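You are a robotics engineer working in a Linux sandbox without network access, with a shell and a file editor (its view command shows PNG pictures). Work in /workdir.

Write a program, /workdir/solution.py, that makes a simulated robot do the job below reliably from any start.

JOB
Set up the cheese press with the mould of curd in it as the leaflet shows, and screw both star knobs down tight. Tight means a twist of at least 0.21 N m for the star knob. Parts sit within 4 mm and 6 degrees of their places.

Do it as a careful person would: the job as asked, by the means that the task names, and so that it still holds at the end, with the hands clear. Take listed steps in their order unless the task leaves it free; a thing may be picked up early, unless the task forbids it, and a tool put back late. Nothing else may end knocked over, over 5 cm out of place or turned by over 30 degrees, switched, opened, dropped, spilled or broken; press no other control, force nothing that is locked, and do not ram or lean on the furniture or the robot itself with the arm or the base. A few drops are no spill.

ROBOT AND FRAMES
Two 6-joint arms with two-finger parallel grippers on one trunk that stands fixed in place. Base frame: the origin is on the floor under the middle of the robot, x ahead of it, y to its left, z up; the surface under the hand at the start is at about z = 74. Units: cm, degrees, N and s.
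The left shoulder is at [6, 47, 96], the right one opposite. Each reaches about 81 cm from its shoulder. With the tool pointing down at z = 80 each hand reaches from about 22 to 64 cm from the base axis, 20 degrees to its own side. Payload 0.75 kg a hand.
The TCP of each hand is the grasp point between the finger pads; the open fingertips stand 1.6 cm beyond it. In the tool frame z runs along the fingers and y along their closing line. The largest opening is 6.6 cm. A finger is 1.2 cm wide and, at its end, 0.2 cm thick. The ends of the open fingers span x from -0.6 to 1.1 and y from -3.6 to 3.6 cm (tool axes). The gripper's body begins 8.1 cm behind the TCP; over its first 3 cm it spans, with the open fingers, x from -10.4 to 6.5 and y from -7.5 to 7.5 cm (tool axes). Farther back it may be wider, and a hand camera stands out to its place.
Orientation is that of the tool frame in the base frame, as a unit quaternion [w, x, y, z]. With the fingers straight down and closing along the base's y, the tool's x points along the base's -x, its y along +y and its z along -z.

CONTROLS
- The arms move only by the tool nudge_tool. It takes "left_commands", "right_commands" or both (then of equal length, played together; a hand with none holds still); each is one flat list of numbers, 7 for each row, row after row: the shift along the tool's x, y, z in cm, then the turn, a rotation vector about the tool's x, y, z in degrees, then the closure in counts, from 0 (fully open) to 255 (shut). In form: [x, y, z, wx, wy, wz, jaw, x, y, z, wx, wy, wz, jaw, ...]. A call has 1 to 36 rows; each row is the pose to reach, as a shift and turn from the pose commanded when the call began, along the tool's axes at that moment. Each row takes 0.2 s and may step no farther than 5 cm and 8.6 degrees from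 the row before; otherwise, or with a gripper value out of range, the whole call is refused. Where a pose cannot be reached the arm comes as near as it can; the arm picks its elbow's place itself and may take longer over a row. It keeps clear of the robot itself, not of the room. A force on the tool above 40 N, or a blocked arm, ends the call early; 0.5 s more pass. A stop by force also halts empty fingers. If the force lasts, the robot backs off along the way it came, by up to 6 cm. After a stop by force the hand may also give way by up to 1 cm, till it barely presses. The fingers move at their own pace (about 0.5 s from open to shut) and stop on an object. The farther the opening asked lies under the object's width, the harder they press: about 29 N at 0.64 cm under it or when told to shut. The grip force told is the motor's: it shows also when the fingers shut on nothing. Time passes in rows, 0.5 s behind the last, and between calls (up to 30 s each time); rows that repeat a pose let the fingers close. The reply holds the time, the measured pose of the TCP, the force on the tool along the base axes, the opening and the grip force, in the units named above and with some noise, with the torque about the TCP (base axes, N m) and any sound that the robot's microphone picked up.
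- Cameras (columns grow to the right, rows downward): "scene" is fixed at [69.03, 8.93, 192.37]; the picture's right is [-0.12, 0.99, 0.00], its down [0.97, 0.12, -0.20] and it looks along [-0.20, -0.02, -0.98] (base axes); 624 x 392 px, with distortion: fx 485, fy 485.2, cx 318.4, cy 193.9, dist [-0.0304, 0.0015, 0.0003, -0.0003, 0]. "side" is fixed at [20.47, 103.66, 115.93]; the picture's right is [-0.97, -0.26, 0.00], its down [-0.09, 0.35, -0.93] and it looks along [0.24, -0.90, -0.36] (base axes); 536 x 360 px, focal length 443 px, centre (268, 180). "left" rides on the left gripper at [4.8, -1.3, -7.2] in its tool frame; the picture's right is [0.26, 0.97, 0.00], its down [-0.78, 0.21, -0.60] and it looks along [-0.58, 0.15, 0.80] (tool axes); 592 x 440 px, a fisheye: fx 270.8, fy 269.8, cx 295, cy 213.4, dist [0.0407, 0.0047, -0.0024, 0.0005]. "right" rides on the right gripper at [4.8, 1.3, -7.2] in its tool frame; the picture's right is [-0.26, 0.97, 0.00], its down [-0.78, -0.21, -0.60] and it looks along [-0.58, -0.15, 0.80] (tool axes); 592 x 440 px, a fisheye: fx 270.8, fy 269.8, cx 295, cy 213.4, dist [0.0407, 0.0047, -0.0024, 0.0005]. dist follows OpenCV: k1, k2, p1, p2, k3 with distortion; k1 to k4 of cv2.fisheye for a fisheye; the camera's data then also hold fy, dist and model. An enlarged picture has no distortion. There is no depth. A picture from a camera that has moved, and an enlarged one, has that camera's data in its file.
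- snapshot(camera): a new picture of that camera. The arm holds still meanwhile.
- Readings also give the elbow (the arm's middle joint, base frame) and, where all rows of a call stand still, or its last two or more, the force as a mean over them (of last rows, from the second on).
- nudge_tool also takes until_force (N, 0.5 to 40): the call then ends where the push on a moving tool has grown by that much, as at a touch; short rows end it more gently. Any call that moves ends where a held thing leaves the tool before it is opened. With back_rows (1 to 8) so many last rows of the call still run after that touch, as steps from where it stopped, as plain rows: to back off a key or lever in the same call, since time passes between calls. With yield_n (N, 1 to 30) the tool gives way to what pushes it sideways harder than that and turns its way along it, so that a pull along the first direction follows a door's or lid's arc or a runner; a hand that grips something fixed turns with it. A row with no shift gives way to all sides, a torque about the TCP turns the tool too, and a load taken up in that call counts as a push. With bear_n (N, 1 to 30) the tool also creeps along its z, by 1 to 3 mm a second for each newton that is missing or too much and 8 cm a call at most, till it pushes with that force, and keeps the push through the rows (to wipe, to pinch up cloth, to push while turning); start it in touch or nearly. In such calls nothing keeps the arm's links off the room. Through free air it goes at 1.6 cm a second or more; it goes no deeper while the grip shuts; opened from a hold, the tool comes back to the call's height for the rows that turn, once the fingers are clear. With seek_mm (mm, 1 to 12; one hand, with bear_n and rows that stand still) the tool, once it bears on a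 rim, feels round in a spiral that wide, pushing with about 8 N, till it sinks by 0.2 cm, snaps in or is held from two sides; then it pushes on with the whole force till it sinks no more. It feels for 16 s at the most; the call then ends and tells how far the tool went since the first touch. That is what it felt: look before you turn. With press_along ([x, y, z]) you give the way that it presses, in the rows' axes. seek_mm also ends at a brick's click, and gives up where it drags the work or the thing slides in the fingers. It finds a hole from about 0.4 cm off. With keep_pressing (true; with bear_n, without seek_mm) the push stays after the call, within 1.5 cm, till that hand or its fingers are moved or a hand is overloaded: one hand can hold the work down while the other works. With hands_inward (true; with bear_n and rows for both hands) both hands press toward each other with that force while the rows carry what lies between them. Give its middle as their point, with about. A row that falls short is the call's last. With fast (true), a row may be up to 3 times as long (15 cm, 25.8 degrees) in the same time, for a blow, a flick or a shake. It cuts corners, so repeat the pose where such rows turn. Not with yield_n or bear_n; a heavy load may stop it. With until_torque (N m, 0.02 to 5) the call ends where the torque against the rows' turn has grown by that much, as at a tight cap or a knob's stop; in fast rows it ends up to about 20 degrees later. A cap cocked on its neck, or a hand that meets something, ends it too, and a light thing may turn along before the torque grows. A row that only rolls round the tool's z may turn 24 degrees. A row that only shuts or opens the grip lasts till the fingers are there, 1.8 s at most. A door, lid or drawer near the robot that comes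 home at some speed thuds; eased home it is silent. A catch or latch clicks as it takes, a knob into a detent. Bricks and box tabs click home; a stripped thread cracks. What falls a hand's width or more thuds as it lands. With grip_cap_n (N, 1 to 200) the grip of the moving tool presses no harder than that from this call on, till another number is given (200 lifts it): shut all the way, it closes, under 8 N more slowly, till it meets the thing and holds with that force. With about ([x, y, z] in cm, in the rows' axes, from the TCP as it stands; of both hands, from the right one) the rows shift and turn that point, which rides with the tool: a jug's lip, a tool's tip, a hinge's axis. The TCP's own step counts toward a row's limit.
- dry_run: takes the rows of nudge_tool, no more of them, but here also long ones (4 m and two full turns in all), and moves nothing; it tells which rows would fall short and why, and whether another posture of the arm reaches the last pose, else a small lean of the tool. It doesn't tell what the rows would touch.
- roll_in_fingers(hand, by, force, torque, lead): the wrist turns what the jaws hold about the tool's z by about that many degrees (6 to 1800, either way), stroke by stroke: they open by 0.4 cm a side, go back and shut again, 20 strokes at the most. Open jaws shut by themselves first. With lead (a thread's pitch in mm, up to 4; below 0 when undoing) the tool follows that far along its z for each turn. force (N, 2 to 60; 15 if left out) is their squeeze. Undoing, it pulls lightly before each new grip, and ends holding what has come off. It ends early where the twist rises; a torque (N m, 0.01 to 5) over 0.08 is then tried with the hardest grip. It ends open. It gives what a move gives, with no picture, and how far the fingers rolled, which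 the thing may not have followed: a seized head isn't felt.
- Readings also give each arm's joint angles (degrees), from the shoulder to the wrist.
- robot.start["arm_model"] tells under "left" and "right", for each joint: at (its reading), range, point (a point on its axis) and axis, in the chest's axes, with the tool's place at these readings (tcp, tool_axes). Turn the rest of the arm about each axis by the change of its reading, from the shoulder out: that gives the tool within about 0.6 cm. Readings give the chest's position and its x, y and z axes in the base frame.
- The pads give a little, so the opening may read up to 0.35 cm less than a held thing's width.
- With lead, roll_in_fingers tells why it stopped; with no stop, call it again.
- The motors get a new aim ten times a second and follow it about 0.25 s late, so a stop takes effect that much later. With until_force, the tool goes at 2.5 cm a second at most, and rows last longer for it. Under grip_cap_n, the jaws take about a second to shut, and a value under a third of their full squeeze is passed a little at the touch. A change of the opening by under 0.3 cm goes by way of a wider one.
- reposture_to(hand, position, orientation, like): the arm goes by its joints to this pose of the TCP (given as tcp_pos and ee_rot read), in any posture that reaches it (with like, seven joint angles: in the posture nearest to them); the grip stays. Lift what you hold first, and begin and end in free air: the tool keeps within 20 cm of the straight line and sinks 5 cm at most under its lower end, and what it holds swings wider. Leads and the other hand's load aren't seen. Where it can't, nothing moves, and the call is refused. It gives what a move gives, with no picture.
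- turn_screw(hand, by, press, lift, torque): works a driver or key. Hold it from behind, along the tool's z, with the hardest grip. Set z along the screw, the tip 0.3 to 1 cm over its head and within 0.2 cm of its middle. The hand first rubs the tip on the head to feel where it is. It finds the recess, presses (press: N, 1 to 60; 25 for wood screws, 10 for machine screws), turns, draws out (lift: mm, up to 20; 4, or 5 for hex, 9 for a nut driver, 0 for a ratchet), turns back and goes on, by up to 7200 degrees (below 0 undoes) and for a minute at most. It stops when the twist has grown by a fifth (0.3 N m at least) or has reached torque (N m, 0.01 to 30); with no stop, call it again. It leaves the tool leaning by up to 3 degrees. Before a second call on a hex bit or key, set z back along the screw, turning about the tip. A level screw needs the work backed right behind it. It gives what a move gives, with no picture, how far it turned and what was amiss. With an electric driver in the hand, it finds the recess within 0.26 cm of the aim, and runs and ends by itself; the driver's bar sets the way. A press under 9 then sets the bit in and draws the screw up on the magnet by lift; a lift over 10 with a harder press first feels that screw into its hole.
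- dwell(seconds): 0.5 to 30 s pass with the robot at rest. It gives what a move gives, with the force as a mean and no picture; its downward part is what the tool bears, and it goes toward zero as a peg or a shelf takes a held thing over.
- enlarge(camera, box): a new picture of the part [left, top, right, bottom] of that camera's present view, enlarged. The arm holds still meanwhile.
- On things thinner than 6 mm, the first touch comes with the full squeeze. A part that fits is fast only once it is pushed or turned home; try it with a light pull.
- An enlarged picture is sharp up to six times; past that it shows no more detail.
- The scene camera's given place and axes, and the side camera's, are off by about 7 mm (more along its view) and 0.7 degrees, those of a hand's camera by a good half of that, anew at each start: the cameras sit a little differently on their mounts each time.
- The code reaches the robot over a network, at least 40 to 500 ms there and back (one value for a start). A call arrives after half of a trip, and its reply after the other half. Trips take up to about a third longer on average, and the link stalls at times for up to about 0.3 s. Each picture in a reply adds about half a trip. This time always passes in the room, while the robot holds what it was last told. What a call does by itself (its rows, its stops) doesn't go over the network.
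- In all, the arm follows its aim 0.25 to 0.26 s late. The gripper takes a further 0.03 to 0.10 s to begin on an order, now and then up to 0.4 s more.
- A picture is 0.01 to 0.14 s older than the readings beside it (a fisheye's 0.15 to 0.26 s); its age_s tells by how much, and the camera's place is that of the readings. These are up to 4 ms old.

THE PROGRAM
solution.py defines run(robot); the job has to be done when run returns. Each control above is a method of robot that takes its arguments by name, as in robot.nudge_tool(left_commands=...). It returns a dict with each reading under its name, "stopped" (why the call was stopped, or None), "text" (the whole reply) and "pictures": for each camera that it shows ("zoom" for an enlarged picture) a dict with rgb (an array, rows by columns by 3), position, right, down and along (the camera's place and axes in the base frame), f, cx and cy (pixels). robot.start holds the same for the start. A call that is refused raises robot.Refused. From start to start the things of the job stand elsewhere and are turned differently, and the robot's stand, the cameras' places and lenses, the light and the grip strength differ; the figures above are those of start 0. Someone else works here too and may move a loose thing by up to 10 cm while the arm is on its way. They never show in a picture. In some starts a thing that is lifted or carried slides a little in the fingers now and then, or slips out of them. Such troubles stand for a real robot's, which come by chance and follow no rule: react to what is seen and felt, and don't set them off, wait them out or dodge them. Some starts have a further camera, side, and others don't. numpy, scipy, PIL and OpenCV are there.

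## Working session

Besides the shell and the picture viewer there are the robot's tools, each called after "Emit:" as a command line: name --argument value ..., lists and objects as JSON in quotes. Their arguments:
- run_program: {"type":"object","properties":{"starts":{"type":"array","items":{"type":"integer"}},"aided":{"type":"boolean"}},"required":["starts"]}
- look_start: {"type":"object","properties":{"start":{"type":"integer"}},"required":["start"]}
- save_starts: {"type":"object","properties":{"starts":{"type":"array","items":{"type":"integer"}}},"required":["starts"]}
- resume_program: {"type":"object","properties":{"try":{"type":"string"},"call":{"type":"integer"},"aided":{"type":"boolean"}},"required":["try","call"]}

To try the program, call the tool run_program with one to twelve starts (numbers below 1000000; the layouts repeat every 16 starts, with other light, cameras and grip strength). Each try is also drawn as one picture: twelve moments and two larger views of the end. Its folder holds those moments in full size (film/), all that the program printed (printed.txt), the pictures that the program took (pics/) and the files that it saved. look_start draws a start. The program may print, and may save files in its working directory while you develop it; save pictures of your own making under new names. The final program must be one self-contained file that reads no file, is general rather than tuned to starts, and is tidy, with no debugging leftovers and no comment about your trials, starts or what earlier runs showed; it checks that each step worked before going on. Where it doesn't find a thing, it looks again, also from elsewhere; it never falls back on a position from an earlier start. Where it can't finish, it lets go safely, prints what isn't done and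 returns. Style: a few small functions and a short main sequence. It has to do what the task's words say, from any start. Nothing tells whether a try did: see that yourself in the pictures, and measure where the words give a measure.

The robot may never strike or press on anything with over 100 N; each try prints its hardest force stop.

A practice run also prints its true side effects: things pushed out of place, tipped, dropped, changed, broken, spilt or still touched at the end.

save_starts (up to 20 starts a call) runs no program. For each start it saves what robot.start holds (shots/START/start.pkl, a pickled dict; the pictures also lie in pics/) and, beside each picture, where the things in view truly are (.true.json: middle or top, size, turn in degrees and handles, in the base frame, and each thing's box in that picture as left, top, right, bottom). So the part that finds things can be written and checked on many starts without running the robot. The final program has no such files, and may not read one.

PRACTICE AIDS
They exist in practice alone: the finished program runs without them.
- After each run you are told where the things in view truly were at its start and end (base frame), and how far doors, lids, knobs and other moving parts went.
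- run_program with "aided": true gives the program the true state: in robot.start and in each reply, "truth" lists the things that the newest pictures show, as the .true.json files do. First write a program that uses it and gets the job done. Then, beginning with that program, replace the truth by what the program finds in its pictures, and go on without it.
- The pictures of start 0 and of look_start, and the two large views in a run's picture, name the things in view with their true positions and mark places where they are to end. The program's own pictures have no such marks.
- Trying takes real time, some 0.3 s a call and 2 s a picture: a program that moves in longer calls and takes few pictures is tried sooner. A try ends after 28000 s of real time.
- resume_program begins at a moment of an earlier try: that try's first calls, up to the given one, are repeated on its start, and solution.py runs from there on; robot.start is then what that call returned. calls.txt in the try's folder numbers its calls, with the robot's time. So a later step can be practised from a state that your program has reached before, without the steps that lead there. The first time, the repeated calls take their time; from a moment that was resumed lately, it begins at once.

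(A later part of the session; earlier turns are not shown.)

```bash
cd /workdir; cat src/i_plan.py; cat src/f_survey.py
```

```text
# ---------------------------------------------------------------- planning

LEANS = np.arange(-70, 71, 5)
PAD_X, TIP = 0.35, 1.6
HOVER = 6.0
SWINGS = (32, 62)
DETOUR = 25
EXITS = [(0, 4), (0, 9), (4, 6), (0, 15), (5, 12), (10, 8), (0, 22), (8, 18), (16, 12), (10, 27), (20, 20), (20, 30)]


def opening(thick):
    """How wide the fingers stand before they take something so thick."""
    return round(min(thick + 1.6, OPEN), 1)


def tip_height(tools):
    """How high over the table the lower corner of the fingertips is."""
    return (tools @ [PAD_X, 0, TIP, 1])[..., 2] - 0.5 * abs(tools[..., 2, 0]) - TABLE


def leeway(arm, joints, width, things, load=None):
    """For each posture, the gaps around the fingers, the palm, the forearm and the load."""
    elbows, tools = arm.calibration.frames(joints)
    bodies = [(finger_shape(width), tools), (palm_shape(width, arm.side), tools), (FOREARM_SHAPE, elbows)]
    others = [(thing.shape, thing.pose) for thing in things]
    middles, sizes = np.array([carry(T, other.middle) for other, T in others]), [norm(other.half) for other, _ in others]
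    gaps = []
    for shape, poses in bodies + ([(load.thing.shape, tools @ load.grip)] if load else []):
        near = norm(carry(poses, shape.middle[None]) - middles, axis=-1).min(0) - sizes < norm(shape.half) + 3
        around = [clearance(shape, poses, *other, 3.0) for other in itertools.compress(others, near)]
        gaps.append(np.min(around + [np.minimum(carry(poses, shape.probes)[..., 2].min(1) - TABLE, 3)], 0))
    return np.array(gaps).T


def dense(a, b):
    return np.linspace(a, b, int(abs(b - a).max() / 1.5) + 2)[1:]


def exits(arm, joints):
    """Paths that lead up and away from a posture; the first one stays there."""
    T, limit = arm.calibration.forward(joints), min(0, slack(joints)) - 0.1
    inward = unit((arm.linkage.shoulder - T[:3, 3]) * [1, 1, 0])
    backs = [inward] + [-unit(T[:3, 2] * [1, 1, 0])] * int(slant(T) < 170)
    offsets = [back * a + [0, 0, b] for back in backs for a, b in EXITS]
    offsets += [carry(turn("z", angle), 18 * inward) + [0, 0, 5] for angle in (-80, -40, 40, 80)]
    paths = [np.r_[[joints], arm.line(pose(offset) @ T, T)] for offset in sorted(set(map(tuple, offsets)))]
    paths += [np.r_[[joints], dense(joints, joints - [0, angle, 0, 0, 0, 0])] for angle in (12, 25)]
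    return [joints[None]] + [path for path in paths if slack(path).min() > limit]


def route(arm, goal, width, things, load=None):
    """A clear path of joint angles to a posture: straight out, across, and straight in."""
    ends = np.array([arm.joints, goal])
    places, given = arm.calibration.forward(ends)[:, :3, 3], leeway(arm, ends, width, things, load)
    outs, ins = exits(arm, ends[0]), exits(arm, ends[1])

    @lru_cache(maxsize=None)
    def spare(i, j):
        path = outs[i] if j is None else ins[j] if i is None else dense(outs[i][-1], ins[j][-1])
        tools = arm.calibration.forward(path[::-2])
        if load and load.thing.name == "mould" and (tools @ load.grip)[:, 2, 2].min() < 0.9:
            return -np.inf
        growth = 0.03 if None in (i, j) else 0.25
        away = norm(tools[:, None, :3, 3] - places, axis=-1)[..., None]
        need = np.minimum((0.7 * np.minimum(given, 2) - 0.1 + growth * away).min(1), 2.5)
        return (leeway(arm, path[::-2], width, things, load) - need).min()

    length = lambda i, j: norm(np.diff([ends[0], outs[i][-1], ins[j][-1], ends[1]], axis=0) * [2, 2, 1.5, 0.5, 1, 0.3], axis=1).sum()
    ways = sorted(itertools.product(range(len(outs)), range(len(ins))), key=lambda way: length(*way))
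    for allowed in (0, -0.4, -0.8):
        for i, j in ways:
            if spare(i, None) > allowed and spare(None, j) > allowed and spare(i, j) > allowed:
                return np.r_[outs[i], dense(outs[i][-1], ins[j][-1]), ins[j][::-1]]
    raise Trouble("no clear way was found")


@lru_cache(maxsize=None)
def grips(kind):
    """The poses of the tool in which it may hold such a thing, with the thickness and the effort of each."""
    x, y, z, spin, thick, beyond, effort = kind.holds.repeat(len(LEANS), 0).T
    lean = np.tile(LEANS, len(kind.holds))
    corner = 0.45 * np.clip(lean / 20, -1, 1) * (beyond == 0)
    return shift(x, y, z) @ tool((0, 0, 0), spin, lean) @ shift(-PAD_X - corner, 0, beyond - TIP), thick, effort + abs(lean) / 2


class Seat:
    """A place for a thing, on the table or on a carrier; `entry` above it the thing meets its guides."""

    def __init__(self, place, entry=0.0, carrier=None):
        self.place, self.entry, self.carrier = place, entry, carrier
        self.rise = max(entry + 2.5, HOVER + TABLE - self.pose[2, 3])

    @property
    def pose(self):
        return self.carrier.pose @ self.place if self.carrier else self.place

    def turned(self, spin):
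        return Seat(self.place @ turn("z", spin), self.entry, self.carrier)


class Visits:
    """How well an arm can take or leave a thing at a seat: a cost for each spin there and each grip."""

    def __init__(self, things, arm, thing, seat, spins=(0,), swing=0):
        self.arm, self.thing, self.seat, self.spins, self.swing = arm, thing, seat, spins, swing
        self.others = [other for other in things if other is not thing]
        self.places = seat.pose @ turn("z", spins)
        stations = [shift(z=height) @ self.places for height in np.linspace(0, seat.rise, 3)]
        stations += [self.places @ turn("z", k * angle) for k in SIDES for angle in range(swing, 9, -30)]
        poses = grips(thing.kind)[0]
        self.joints = np.array([arm.calibration.rough_inverse(T @ poses[:, None]) for T in np.stack(stations, 1)], np.float32)
        spare = slack(self.joints).min(-1)
        smooth = abs(self.joints - self.joints[:, :, :1]).max((-1, -2)) < 45 + 1.5 * swing
        self.tips = tip_height(seat.pose @ poses)
        stretch = 1.5 * np.maximum(55 - np.delete(self.joints[..., 2], 2, -1).min(-1), 0) * (seat.pose[2, 3] > TABLE + 15)
        self.costs = np.where((spare > 0) & smooth & (self.tips > 0.08), np.maximum(12 - spare, 0) ** 2 / 6 + stretch, np.inf)
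        self.checked = np.isinf(self.costs)

    def check(self, spin, grip):
        """Adds the cost of tight clearances to an entry and its equals; tells whether that was news."""
        if self.checked[spin, grip]:
            return False
        joints, kind = self.joints[spin, grip], self.thing.kind
        gaps = leeway(self.arm, joints, opening(grips(kind)[1][grip]), self.others + [Thing(kind, self.places[spin])]).min(0)
        equal = abs(self.joints[:, :, 0] - joints[0]).max(-1) < 0.01
        self.checked |= equal
        tightness = np.maximum([min(0.5, self.tips[grip]), 1.3, 2.5] - gaps, 0) @ [40, 30, 15]
        self.costs[equal] += tightness if all(gaps > [0.05, 0.35, 1]) else np.inf
        return True


class Plan:
    """The best grip and spin for a visit to a seat, coming from a start; the cost is infinite beyond a limit."""

    def __init__(self, end, start=None, limit=np.inf, patience=600):
        self.arm, self.thing, self.swing, self.cost = end.arm, end.thing, end.swing, np.inf
        self.origin = start and start.seat
        poses, thick, effort = grips(end.thing.kind)
        if start:
            effort = effort + 0.02 * norm(end.joints[:, :, 0] - start.joints[:, :, 0], axis=-1)
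        for _ in range(patience):
            costs = effort + end.costs + (start.costs if start else 0)
            spin, grip = np.unravel_index(costs.argmin(), costs.shape)
            if not costs[spin, grip] < limit:
                return
            if not (start and start.check(0, grip)) and not end.check(spin, grip):
                self.cost, self.seat = costs[spin, grip], end.seat.turned(end.spins[spin])
                self.grip, self.thick = poses[grip], thick[grip]
                return


def cheapest(*visits, **bounds):
    """The best of the plans for these ends, or for these ends and starts."""
    return min((Plan(*pair, **bounds) for pair in zip(*visits)), key=lambda plan: plan.cost)


def free_spots(room, thing):
    """Seats on the table that are clear of all other things, those before the robot first."""
    x, y, spin = np.mgrid[27:68:4, -44:45:4, :thing.kind.period or 1:30].reshape(3, -1)
    places = (shift(x, y, TABLE) @ turn("z", spin))[np.argsort(np.hypot(x - 33, y), kind="stable")]
    for other in room.obstacles():
        if other is not thing:
            places = np.concatenate([part[clearance(thing.shape, part, other.shape, other.pose, 3.0) > 2.5]
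                                     for part in np.array_split(places, 20)])
    return [Seat(place) for place in shift(z=0.4 * (thing.name == "washer")) @ places]


def visits(room, thing, seat, *turns, more=()):
    """The visits of both arms to a seat, among all obstacles and maybe more."""
    return [Visits([*room.obstacles(), *more], arm, thing, seat, *turns) for arm in room.arms]


def takings(room, thing, more=()):
    return visits(room, thing, Seat(thing.pose, thing.entry), more=more)


def leavings(room, thing, spot):
    return visits(room, thing, spot, range(0, 360, thing.kind.period or 30))


def plan_carry(room, thing, seat):
    """The best way to bring a thing to its seat, or first to a spot on the table if that is worth the detour."""
    spins, swing = (0, 180) if thing.kind.period == 180 else SPINS, SWINGS[0] * (thing.name == "star knob")
    starts, ends = takings(room, thing), visits(room, thing, seat, spins, swing)
    best, taking, leaving = cheapest(ends, starts), cheapest(starts).cost, cheapest(ends).cost
    limit = best.cost - DETOUR
    for spot in free_spots(room, thing) if limit > taking + leaving else []:
        onward = cheapest(ends, visits(room, thing, spot), limit=limit - taking, patience=10).cost
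        if onward < np.inf:
            first = cheapest(leavings(room, thing, spot), starts, limit=limit - onward, patience=10)
            if first.cost < np.inf:
                best, limit = first, first.cost + onward - 6
        if limit < taking + leaving + 4:
            break
    return best


def plan_aside(room, thing):
    """A way to set a thing aside, far from its place and from the press; None if there is none."""
    starts = takings(room, thing)
    limit = cheapest(starts).cost + DETOUR
    for spot in free_spots(room, thing) if limit < np.inf else []:
        if norm(spot.pose[:2, 3] - thing.pose[:2, 3]) > 12 and norm(spot.pose[:2, 3] - room.base.pose[:2, 3]) > 20:
            plan = cheapest(leavings(room, thing, spot), starts, limit=limit, patience=10)
            if plan.cost < limit:
                return plan
    return None


def plan_move(room, name, seat, later):
    """The next move toward filling a seat.

    First it sets aside what the part would put out of reach; then it carries the part, leaving its
    twin for a later seat; failing that, it sets aside the part's neighbours.
    """
    cost = lambda thing, *more: cheapest(takings(room, thing, more)).cost
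    gap = lambda thing, other: norm(thing.pose[:2, 3] - other.pose[:2, 3])
    side, placed = np.sign(seat.pose[1, 3] - later.pose[1, 3]), Thing(KINDS[name], seat.pose)
    parts = sorted((thing for thing in room.loose() if thing.name == name),
                   key=lambda part: (-part.entry, max(cost(part), 40) - side * part.pose[1, 3] / 10))
    others = [thing for thing in room.loose() if thing not in parts[:1]]
    plans = itertools.chain(
        (plan_aside(room, thing) for thing in others if gap(thing, placed) < 25 and cost(thing, placed) > cost(thing) + 40),
        (plan_carry(room, part, seat) for part in parts),
        (plan_aside(room, thing) for part in parts for thing in sorted(others, key=lambda thing: gap(thing, part))
         if 0 < gap(thing, part) < 12 + thing.kind.radius))
    for plan in plans if parts else []:
        if plan and plan.cost < np.inf:
            return plan
    raise Trouble(f"no way was found to bring the {name} to its place" if parts else f"the {name} was not found")


# ---------------------------------------------------------------- finding things

SURE, LIKELY = 1.6, 1.2


def screens(things, margin=0.05):
    return [(thing.shape, thing.pose, margin) for thing in things]


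def standing(kind, place):
    """The poses to try for a thing that stands at a place."""
    spins = (0, 180) if kind.name == "peg board" else (0, 20, 40) if kind.period == 60 else (0,)
    return [place @ turn("z", spin) for spin in spins]


def lying(kind, place):
    """The poses to try for a thing that lies at a place after a fall."""
    for tilt, way in itertools.product(FALLEN_TILTS.get(kind.name, []), range(0, 360, 30)):
        T = turn("z", way) @ turn("y", tilt) @ turn("z", 30) @ pose(-kind.shape.middle)
        yield place @ shift(z=-carry(T, kind.shape.points)[:, 2].min()) @ T


def bore_evidence(place, views):
    """How much the views speak for the bore of a block being where this pose has it."""
    fit = Fit([(BORE, place)], [0.05] * 3 + [0] * 3, place, views, [(BLOCK, place, -0.03)])
    return (fit.match - 0.5) * fit.count + RANDOM.normal()


def colours(rgb):
    """Brightness, redness and blueness, as logarithms."""
    light = np.log(blur(np.float32(rgb), 0.8) + 20)
    return np.stack([light.mean(-1), light[..., 0] - light[..., 1], light[..., 2] - light[..., 1]], -1)


def face_points(kind):
    """Points on the upper face of a kind of thing, and points just around it."""
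    a, b, r, height = kind.face
    spacing, rim = (a + b) / 7, 0.5 + 0.04 * a
    on, around = Shape(spacing), Shape(spacing).outline(0, 0, 0, a + rim, b + rim, r + rim)
    for scale in (0.85, 0.55):
        on.outline(0, 0, 0, a * scale, b * scale, r * scale)
    place = shift(3.15, 0, height) @ turn("y", -63) if kind.name == "leaflet" else shift(z=height)
    return carry(place, on.points), carry(place, around.points)


def rest_height(kind, place, things):
    """The height of what lies under a thing."""
    for thing in things:
        x, y = carry(inv(thing.pose), np.r_[place[:2], TABLE])[:2]
        a, b, _, height = thing.kind.face
        if thing.name == "peg board" and kind.name == "washer" and np.hypot(abs(x) - 2.5, y + 0.5) < 1.5:
            return TABLE + 1.8
        if thing.name in ("peg board", "base") and kind.radius < 3 and abs(x) < a - 0.3 and abs(y) < b - 0.3:
            return TABLE + height
    return TABLE


class Survey:
    """The colours on the table, as seen from one place."""
    CORNER, CELLS, CELL = TableMap.CORNER, (390, 720), 0.2

    def __init__(self, views):
        self.views, self.eye = views, views[0].pose[:3, 3]
        grid = self.CORNER, self.CELLS, self.CELL
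        images = (colours(view.rgb) for view in views)
        images = (image - np.median(image[wood(view.rgb)], 0) for view, image in zip(views, images))
        self.colours = mosaic(views, (from_above(view, image, *grid) for view, image in zip(views, images)), *grid)

    def cells(self, points):
        """The columns and rows of the cells that show these points."""
        rays = points - self.eye
        return ((rays[..., :2] * (TABLE - self.eye[2]) / rays[..., 2:] + self.eye[:2] - self.CORNER) / self.CELL)[..., ::-1]

    def covered(self, things):
        """The cells that known things cover, and those that they cover with a face for others to stand on."""
        masks = np.zeros((2, *self.CELLS), np.uint8)
        for thing in things:
            for n, (x, y, z0, a, b, r, x1, y1, z1, a1, b1, r1, _) in enumerate(thing.shape.solids):
                points = Shape(0.5).outline(x, y, z0, a, b, r).outline(x1, y1, z1, a1, b1, r1).points
                hull = cv2.convexHull(np.int32(np.rint(self.cells(carry(thing.pose, points)))))
                cv2.fillConvexPoly(masks[int(thing.name == "peg board" or thing.name == "base" and n == 0)], hull, 1)
        return cv2.dilate(masks[0], np.ones((5, 5))), masks[1]

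    def likeness(self, colour, tolerance):
        return np.float32(np.exp(-0.25 * (((self.colours - colour) / tolerance) ** 2).sum(-1)))

    def scores(self, kind, places, headings, likeness, ground):
        """How well the kind's face covers its colour, with ground around it, at these places and headings."""
        on, around = [self.cells(carry(turn("z", headings), points) + places[:, None, None]) for points in face_points(kind)]
        score = sample(likeness, on).mean(-1) - 0.6 * sample(likeness, around).mean(-1)
        return score if kind.name == "leaflet" else score * np.minimum(0.4 + sample(ground, around).mean(-1), 1)

    def guesses(self, kind, things):
        """Poses at which the colours suggest such a thing, the likeliest first, with their scores."""
        hidden, support = self.covered(things)
        table, plate = [self.likeness(colour, (0.19, 0.08, 0.08)) for colour in ((-0.08, 0, -0.03), KINDS["base"].colour)]
        likeness = self.likeness(kind.colour, np.array([0.28, 0.06, 0.08]) + abs(np.array(kind.colour)) * [0.1, 0.18, 0.2])
        likeness = np.maximum(likeness - table - plate * support, 0) * ((hidden == 0) & ((support == 0) | (kind.radius < 3)))
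        ground = np.maximum(table, hidden | support)
        size = min(kind.face[:2])
        stride = int(np.clip(size, 1, 5))
        cells = np.argwhere(blur(likeness, size * 2)[::stride, ::stride] > 0.2) * stride
        middle = face_points(kind)[0].mean(0)
        share = 1 - middle[2] / (self.eye[2] - TABLE)
        places = self.eye[:2] + (self.CORNER + cells * self.CELL - self.eye[:2]) * share - middle[:2]
        places = np.c_[places, np.full(len(places), TABLE)][(places[:, 0] > 17) & (abs(places[:, 1]) < 68)]
        headings = np.arange(-24, 25, 4) if kind.name == "leaflet" else np.arange(0, 180 if kind.period > 60 else 1, 6)
        if not len(places):
            return
        scores = np.concatenate([self.scores(kind, part, headings, likeness, ground)
                                 for part in np.array_split(places, len(places) // 200 + 1)])
        while scores.max() > 0.15:
            i, j = np.unravel_index(scores.argmax(), scores.shape)
            score, place = scores[i, j], places[i].copy()
            scores[norm(places - place, axis=1) < size + 1] = 0
            lift = rest_height(kind, place, things) - TABLE
            place += lift * (self.eye - place) / (self.eye - place)[2]
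            yield pose(place) @ turn("z", headings[j]), score

    def find(self, kind, things):
        """The likeliest thing of a kind that is not among the known things, as its merit and the thing."""
        guesses, best, found = list(itertools.islice(self.guesses(kind, things), 4 + 4 * len(self.views))), 0.0, None
        for poses, tried, doubt in ((standing, guesses, 0), (lying, guesses[:3], 0.1)):
            for rank, (guess, score) in enumerate(tried):
                if best > score - doubt + 1.7 or best > SURE and rank > 4:
                    break
                for thing in (Thing(kind, place) for place in poses(kind, guess)):
                    spread = thing.spread(0.4 + 0.08 * kind.shape.half[2], 3)
                    fit = Fit([(kind.shape, thing.pose)], spread, thing.middle, self.views, screens(things))
                    thing.pose, merit = fit.pose, score - doubt + 2 * fit.match * min(1, fit.count / 100)
                    if merit > best and thing.fallen == (poses is lying):
                        best, found = merit, thing
        if found and found.fallen and found.shape is BLOCK:
            ends = found.pose, found.pose @ pose(2 * BLOCK.middle) @ DOWN
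            found.pose = max(ends, key=lambda place: bore_evidence(place, self.views))
        return best, found


def likeliest(surveys, kind, things, least):
    """The best find of these surveys if it has so much merit, else None."""
    merit, thing = max((survey.find(kind, things) for survey in surveys), key=lambda find: find[0])
    return thing if merit > least else None
```

```bash
cd /workdir; cat src/a_geometry.py src/b_shapes.py src/c_parts.py
```

```text
"""Sets up the cheese press as its leaflet shows and screws both star knobs tight.

Lengths are in cm and angles in degrees. A pose is a 4 x 4 matrix in the frame of a map of
the table's wood grain, which also tells the hand cameras where they truly are.
"""
import itertools
from collections import Counter
from contextlib import suppress
from functools import cached_property, lru_cache

import cv2
import numpy as np
from numpy.linalg import inv, norm
from scipy.optimize import least_squares
from scipy.spatial.transform import Rotation

cv2.setNumThreads(1)
TABLE = 74.0
RANDOM = np.random.default_rng(0)


class Trouble(Exception):
    """A step did not work out."""


# ---------------------------------------------------------------- poses

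def pose(place=(0, 0, 0), axes=np.eye(3)):
    place, axes = np.asarray(place, float), np.asarray(axes, float)
    T = np.zeros(np.broadcast_shapes(place.shape[:-1], axes.shape[:-2]) + (4, 4))
    T[..., :3, :3], T[..., :3, 3], T[..., 3, 3] = axes, place, 1
    return T


def shift(x=0, y=0, z=0):
    return pose(np.stack(np.broadcast_arrays(x, y, z), -1))


def turn(axis, angle):
    i, j = {"x": (1, 2), "y": (2, 0), "z": (0, 1)}[axis]
    angle = np.radians(angle)
    T = np.tile(np.eye(4), np.shape(angle) + (1, 1))
    T[..., i, i] = T[..., j, j] = np.cos(angle)
    T[..., j, i], T[..., i, j] = np.sin(angle), -np.sin(angle)
    return T


def motion(step):
    """The pose for a shift and a rotation vector, six numbers in all."""
    step = np.asarray(step, float)
    return pose(step[..., :3], Rotation.from_rotvec(step[..., 3:], degrees=True).as_matrix())


def as_step(T):
    return np.concatenate([T[..., :3, 3], Rotation.from_matrix(T[..., :3, :3]).as_rotvec(degrees=True)], -1)


def between(A, B):
    """The step from pose A to pose B, along the axes of A."""
    return as_step(inv(A) @ B)


def carry(T, points):
    return points @ np.swapaxes(T[..., :3, :3], -1, -2) + (T[:3, 3] if T.ndim == 2 else T[:, None, :3, 3])


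def heading(T):
    return np.degrees(np.arctan2(T[1, 0] - T[0, 1], T[0, 0] + T[1, 1]))


def slant(T):
    return np.degrees(np.arccos(np.clip(T[2, 2], -1, 1)))


def upright(T):
    return pose(T[:3, 3]) @ turn("z", heading(T))


def unit(v):
    return v / np.maximum(norm(v, axis=-1, keepdims=True), 1e-9)


def wrap(angle, period=360):
    return (angle + period / 2) % period - period / 2


DOWN = turn("y", 180)


# ---------------------------------------------------------------- shapes

class Shape:
    """Solids, which hide and obstruct, and the edges that a camera sees of them."""

    def __init__(self, spacing=0.5, detail=0.015):
        self.spacing, self.detail = spacing, detail
        self.solids = np.zeros((0, 13), np.float32)
        self.edges = np.zeros((0, 7))
        self.points = np.zeros((0, 3))

    def wire(self, path, radius=0.0, seen=True):
        """An edge along a path, or both outlines of a round bar along it."""
        path = np.asarray(path, float)
        way = np.r_[0, np.cumsum(norm(np.diff(path, axis=0), axis=1))]
        count = max(2, int(way[-1] / self.spacing))
        at = (np.arange(count) + 0.5) / count * way[-1]
        along = lambda s: np.stack([np.interp(s, way, column) for column in path.T], -1)
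        radii = np.interp(at, way, np.broadcast_to(radius, way.shape))
        samples = np.c_[along(at), unit(along(at + 0.02) - along(at - 0.02)), radii]
        self.points = np.r_[self.points, samples[:, :3]]
        if seen:
            self.edges = np.r_[self.edges, samples, samples[radii > 0] * [1, 1, 1, 1, 1, 1, -1]]
        return self

    def outline(self, x, y, z, a, b, r, seen=True):
        """A level rectangle with half sides a and b and corners of radius r."""
        angle = np.radians(np.arange(4)[:, None] * 90 + np.linspace(0.01, 89.99, 13)).ravel()
        c, s = np.cos(angle), np.sin(angle)
        path = np.c_[x + np.sign(c) * (a - r) + r * c, y + np.sign(s) * (b - r) + r * s, z + 0 * c]
        return self.wire(np.r_[path, path[:1]], seen=seen)

    def taper(self, low, high, wall=0.0, seen="low high side"):
        """The solid between two outlines; with a wall it is hollow."""
        self.solids = np.r_[self.solids, np.float32([[*low, *high, wall]])]
        self.outline(*low, seen="low" in seen).outline(*high, seen="high" in seen)
        if wall:
            self.outline(*high[:3], *np.maximum(np.array(high[3:]) - wall, 0), seen="high" in seen)
        corners = {tuple((x + i * (a - r), y + j * (b - r), z) for x, y, z, a, b, r in (low, high))
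                   for i in (-1, 1) for j in (-1, 1)}
        for corner in sorted(corners):
            self.wire(corner, (low[5], high[5]), seen="side" in seen)
        return self

    def box(self, a, b, z0, z1, r=0.0, at=(0, 0), **more):
        return self.taper((*at, z0, a, b, r), (*at, z1, a, b, r), **more)

    def round(self, r, z0, z1, top=None, at=(0, 0), **more):
        return self.taper((*at, z0, r, r, r), (*at, z1, *[top or r] * 3), **more)

    def ring(self, r, z, at=(0, 0)):
        return self.outline(*at, z, r, r, r)

    @cached_property
    def middle(self):
        return (self.points.max(0) + self.points.min(0)) / 2

    @cached_property
    def half(self):
        return np.ptp(self.points, axis=0) / 2 + 0.2

    @cached_property
    def probes(self):
        """The outermost points, thinned out."""
        points = self.points[np.argsort(-norm(self.points - self.middle, axis=1))]
        return points[np.unique(points // 0.9, axis=0, return_index=True)[1]]

    def distance(self, points, within):
        """The distance of points from the solids, where it is less than `within`."""
        result = np.full(len(points), within, np.float32)
        near = np.all(abs(points - self.middle) < self.half + within, 1)
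        px, py, pz = np.float32(points[near].T[:, :, None])
        low, high, wall = self.solids.T[:6, None], self.solids.T[6:12, None], self.solids[:, 12]
        x, y, _, a, b, r = low + np.clip((pz - low[2]) / (high[2] - low[2]), 0, 1) * (high - low)
        corner = lambda u, v: np.hypot(np.maximum(u, 0), np.maximum(v, 0)) + np.minimum(np.maximum(u, v), 0)
        side = corner(abs(px - x) - a + r, abs(py - y) - b + r) - r
        side = np.where(wall > 0, abs(side + wall / 2) - wall / 2, side)
        result[near] = corner(side, np.maximum(low[2] - pz, pz - high[2])).min(1, initial=within)
        return result


def clearance(shape, poses, other, place, within):
    """The gaps between a shape at some poses and another shape, where they are less than `within`."""
    relative, gaps = inv(place) @ poses, np.full(len(poses), float(within))
    near = np.all(abs(carry(relative, shape.middle[None])[:, 0] - other.middle) < other.half + norm(shape.half) + within, 1)
    if near.any():
        for a, b, T in ((shape, other, relative[near]), (other, shape, inv(relative[near]))):
            found = b.distance(carry(T, a.probes).reshape(-1, 3), within).reshape(len(T), -1)
            gaps[near] = np.minimum(gaps[near], found.min(1))
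    return gaps


def in_sight(points, eye, solids):
    """Which points no solid hides from the eye; solids are given as shape, pose and margin."""
    steps = np.minimum(0.9 * 1.09 ** np.arange(40) - 0.85, norm(eye - points, axis=1)[:, None] - 3.5)
    trace = points[:, None] + steps[..., None] * unit(eye - points)[:, None]
    free = np.ones(len(points), bool)
    for shape, place, margin in solids:
        gaps = shape.distance(carry(inv(place), trace[free].reshape(-1, 3)), margin + 0.1)
        free[free] = gaps.reshape(-1, 40).min(1) > margin
    return free


# ---------------------------------------------------------------- the parts; x is the long side, z = 0 the foot

PLATE_TOP, ROD_TOP, ROD_SPAN = 2.95, 22.5, 10.0
SIDES = (-1, 1)


def base_shape():
    shape = Shape(0.4).box(12.97, 7.97, 0.4, PLATE_TOP, 0.2)
    for k in SIDES:
        at = (k * ROD_SPAN, 0)
        shape.round(0.89, PLATE_TOP, 3.4, at=at, seen="high side").round(0.37, 3.4, ROD_TOP - 0.1, at=at, seen="side")
        shape.round(0.37, ROD_TOP - 0.1, ROD_TOP, 0.31, at=at, seen="high")
        for at in ((4 * k, 5.95), (4 * k, -5.95), (7.45 * k, 0)):
            shape.round(0.4, PLATE_TOP, 3.6, at=at, seen="side").round(0.4, 3.6, 4.15, 0.12, at=at, seen="side high")
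    return shape


def grid_shape():
    shape = Shape(0.4).box(6.55, 5.05, 0, 0.7)
    for k in SIDES:
        shape.box(0.22, 1.5, 0.7, 4.18, at=(5.88 * k, 0), seen="high side")
        for at in ((3.25 * k, 3.25), (3.25 * k, -3.25)):
            shape.round(0.4, 0.7, 1.4, at=at, seen="side").round(0.4, 1.4, 2.1, 0.1, at=at, seen="")
    for k in range(-4, 5, 2):
        shape.outline(1.1 * k, 0, 0.7, 0.195, 4.0, 0)
    return shape


def knob_shape():
    shape = Shape(0.12).round(0.9, 0, 1.1, seen="low side").round(1.44, 1.1, 2.1, seen="")
    angle = np.radians(np.arange(0, 361, 5))
    rim = (1.6 + 0.142 * np.cos(6 * angle))[:, None] * np.c_[np.cos(angle), np.sin(angle)]
    for z in (1.1, 2.1):
        shape.wire(np.c_[rim, 0 * angle + z])
    for lobe in rim[:-1:12]:
        shape.round(0.45, 1.1, 2.1, at=lobe * (1 - 0.45 / 1.742), seen="")
    return shape


def spring_shape():
    shape = Shape(0.15, detail=0.035).round(0.75, 0.15, 3.1, wall=0.18, seen="side")
    angle = np.radians(np.arange(0, 361, 10))
    for z in (0.2, 3.07):
        shape.wire(np.c_[0.655 * np.cos(angle), 0.655 * np.sin(angle), 0 * angle + z], 0.095)
    return shape


def bar_shape():
    shape = Shape(0.3).box(12, 2.01, 0, 1.97)
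    shape.spacing = 0.08
    return shape.ring(0.48, 1.97, (ROD_SPAN, 0)).ring(0.48, 1.97, (-ROD_SPAN, 0))


def board_shape():
    shape = Shape(0.4).box(5.5, 8, 0, 0.8)
    for k in SIDES:
        shape.round(0.9, 0.8, 1.8, at=(2.5 * k, -0.5), seen="side")
        shape.round(0.36, 0.8, 2.4, at=(2.5 * k, -5.5), seen="side high")
    return shape


@lru_cache(maxsize=64)
def finger_shape(width):
    """The two fingers in the tool's frame, without their roots."""
    shape = Shape(0.25)
    for k in SIDES:
        shape.taper((-0.13, k * (width / 2 + 1.56), -3.5, 1.89, 1.0, 0), (0.35, k * (width / 2 + 0.05), 1.6, 0.5, 0.05, 0),
                    seen="high side")
    return shape


@lru_cache(maxsize=64)
def palm_shape(width, side):
    """The roots of the fingers, the rail, the cameras and the wrist."""
    shape = Shape(1.0).box(2.4, 7.5, -11.1, -8.1).box(3.2, 3.2, -HAND - 2, -11.1, 1.5)
    for k in SIDES:
        shape.taper((0.1, k * (width / 2 + 1.9), -5.0, 2.6, 1.15, 0), (-0.1, k * (width / 2 + 1.56), -3.4, 1.95, 1.0, 0))
        shape.box(2.7, 1.15, -8.1, -5.0, 0.3, (0.15, k * (width / 2 + 1.9)))
    return shape.box(1.4, 1.3, -10.0, -7.1, at=(5.2, -1.4 if side == "left" else 1.4)).box(2.6, 2.3, -14, -8.1, at=(-7.9, 0))


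HAND = 19.97
FOREARM_SHAPE = Shape(1.5).box(17, 3.2, -3.2, 3.2, 1.0, (15, 0))
BASE, GRID, KNOB, SPRING, BAR, BOARD = base_shape(), grid_shape(), knob_shape(), spring_shape(), bar_shape(), board_shape()
PAN = Shape(0.4).box(6.96, 5.48, 0, 2.37, 0.6, wall=0.24, seen="low high").box(6.8, 5.3, 0, 0.25, 0.6, seen="")
MOULD = Shape(0.3).round(4.1, 0, 7.2, wall=0.32).round(3.75, 0, 5.1, seen="")
FOLLOWER = Shape(0.25).round(3.6, 0, 0.69).round(1.05, 0.69, 3.8, seen="high side").round(1.05, 3.8, 4, 0.92, seen="high")
BLOCK, BORE = Shape(0.25).round(2.4, 0, 5.55), Shape(0.1).ring(1.15, 0)
WASHER = Shape(0.12).round(1.4, 0.04, 0.45, seen="low side").round(1.4, 0.45, 0.5, 1.36, seen="high").ring(0.57, 0.5)
LEAFLET = Shape(1.0).taper((9.6, 0, 0, 9.6, 21, 0), (13.6, 0, 26.5, 0.2, 21, 0), seen="low side")
STAND = Shape(2.0).box(8.6, 61, 0, 10, at=(8.6, 0))
SPINS = np.arange(0, 360, 15)


class Kind:
    """A kind of thing: its shape, its looks from above, and the ways to hold it.

    `period` is the turn after which it looks the same, 0 if it is round. `colour` is that of
    its `face` (half sides, corner radius, height) against the table.
    """

    def __init__(self, name, shape, period, colour, face, *ways):
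        self.name, self.shape, self.period, self.colour, self.face = name, shape, period, colour, face
        self.holds = np.array(sum(ways, []), float)
        self.radius = norm(shape.half[:2]) if period > 60 else shape.half[0]


def holds(places, thick, beyond=0.8, effort=0):
    """Places for the pads (x, y, z, heading), where the thing is so thick and the fingertips reach so far beyond."""
    return [(*place, thick, beyond, effort) for place in places]


def all_round(height, spins=SPINS):
    return [(0, 0, height, spin) for spin in spins]


def along(xs, ys, height):
    return [(x, y, height, spin) for x in xs for y in ys for spin in (0, 180)]


def across(xs, ys, height):
    return [(x, y, height, spin) for x in xs for y in ys for spin in (90, 270)]


KINDS = {kind.name: kind for kind in (
    Kind("base", BASE, 180, (-0.36, -0.34, 0.42), (13, 8, 0.2, PLATE_TOP)),
    Kind("stand", STAND, 360, (-1.2, -0.3, 0.4), (8.6, 61, 0, 10)),
    Kind("leaflet", LEAFLET, 360, (0.35, -0.33, 0.42), (7, 21, 0, 6.2)),
    Kind("peg board", BOARD, 360, (-0.72, 0.02, -0.08), (5.5, 8, 0, 0.8)),
    Kind("draining grid", GRID, 180, (-0.42, -0.82, 0.77), (6.55, 5.05, 0, 0.7),
         holds(across([-5.88, 5.88], [0], 3.1), 0.5, 1.0), holds(across([-5.88, 5.88], [-0.7, 0.7], 3.2), 0.5, 0.7, 12),
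         holds(along([-5.88, 5.88], [0], 3.3), 3.0, 0.8, 30)),
    Kind("follower", FOLLOWER, 0, (-0.44, -0.98, 0.85), (3.6, 3.6, 3.6, 0.7), holds(all_round(3.0), 2.2)),
    Kind("whey pan", PAN, 180, (0.25, -0.29, 0.3), (7, 5.5, 0.6, 2.0),
         holds(along([-3, 0, 3], [-5.36, 5.36], 1.75) + across([-6.85, 6.85], [-2.5, 0, 2.5], 1.75), 0.3)),
    Kind("cross bar", BAR, 180, (0.23, -0.2, 0.14), (12, 2, 0, 2), holds(along(range(-6, 7, 2), [0], 1.3), 4.0, 0.7)),
    Kind("mould", MOULD, 0, (0.08, -0.34, 0.25), (4.1, 4.1, 4.1, 4.2),
         holds([(3.95 * np.cos(np.radians(a)), 3.95 * np.sin(np.radians(a)), 6.55, a + 90 * k) for a in SPINS for k in SIDES], 0.3)),
    Kind("pressing block", BLOCK, 0, (0.28, -0.21, 0.19), (2.4, 2.4, 2.4, 4.2),
         holds(all_round(4.2), 4.8, 1.0), holds(all_round(4.9), 4.8, 0.4, 15)),
    Kind("star knob", KNOB, 60, (-1.08, -0.23, 0.35), (1.5, 1.5, 1.5, 2.1),
         holds(all_round(1.6, range(0, 360, 60)), 3.1, 0.6), holds(all_round(1.6, range(30, 360, 60)), 3.5, 0.6, 200)),
    Kind("washer", WASHER, 0, (-0.45, -0.09, -0.8), (1.4, 1.4, 1.4, 0.5),
         holds(all_round(0.2), 2.8, 0.5), holds(all_round(0.15), 2.8, 0.0, 10)),
    Kind("spring", SPRING, 0, (0.0, -0.27, 0.35), (0.8, 0.8, 0.8, 1.7),
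         holds(all_round(2.2), 1.6), holds(all_round(2.6), 1.6, 0.6, 15)))}
FALLEN_TILTS = {"pressing block": [90], "star knob": [57], "washer": [25, 50]}


class Thing:
    """One thing in the room. It is `seated` once it has its place in the press; `entry` is how deep it is in its guides."""

    def __init__(self, kind, place):
        self.kind, self.name, self.shape, self.pose = kind, kind.name, kind.shape, place
        self.seated, self.entry = kind.name == "base", 0.0

    @property
    def middle(self):
        return pose(carry(self.pose, self.shape.middle))

    @property
    def fallen(self):
        return slant(self.pose) > 10

    def spread(self, shifted, turned):
        """How far it may be off where it rests, along and about the base axes."""
        if self.fallen:
            return [shifted, shifted, shifted / 3, 2 * turned, 2 * turned, 3 * turned]
        return [shifted, shifted, 0, 0, 0, turned * {0: 0, 60: 3}.get(self.kind.period, 1)]
```

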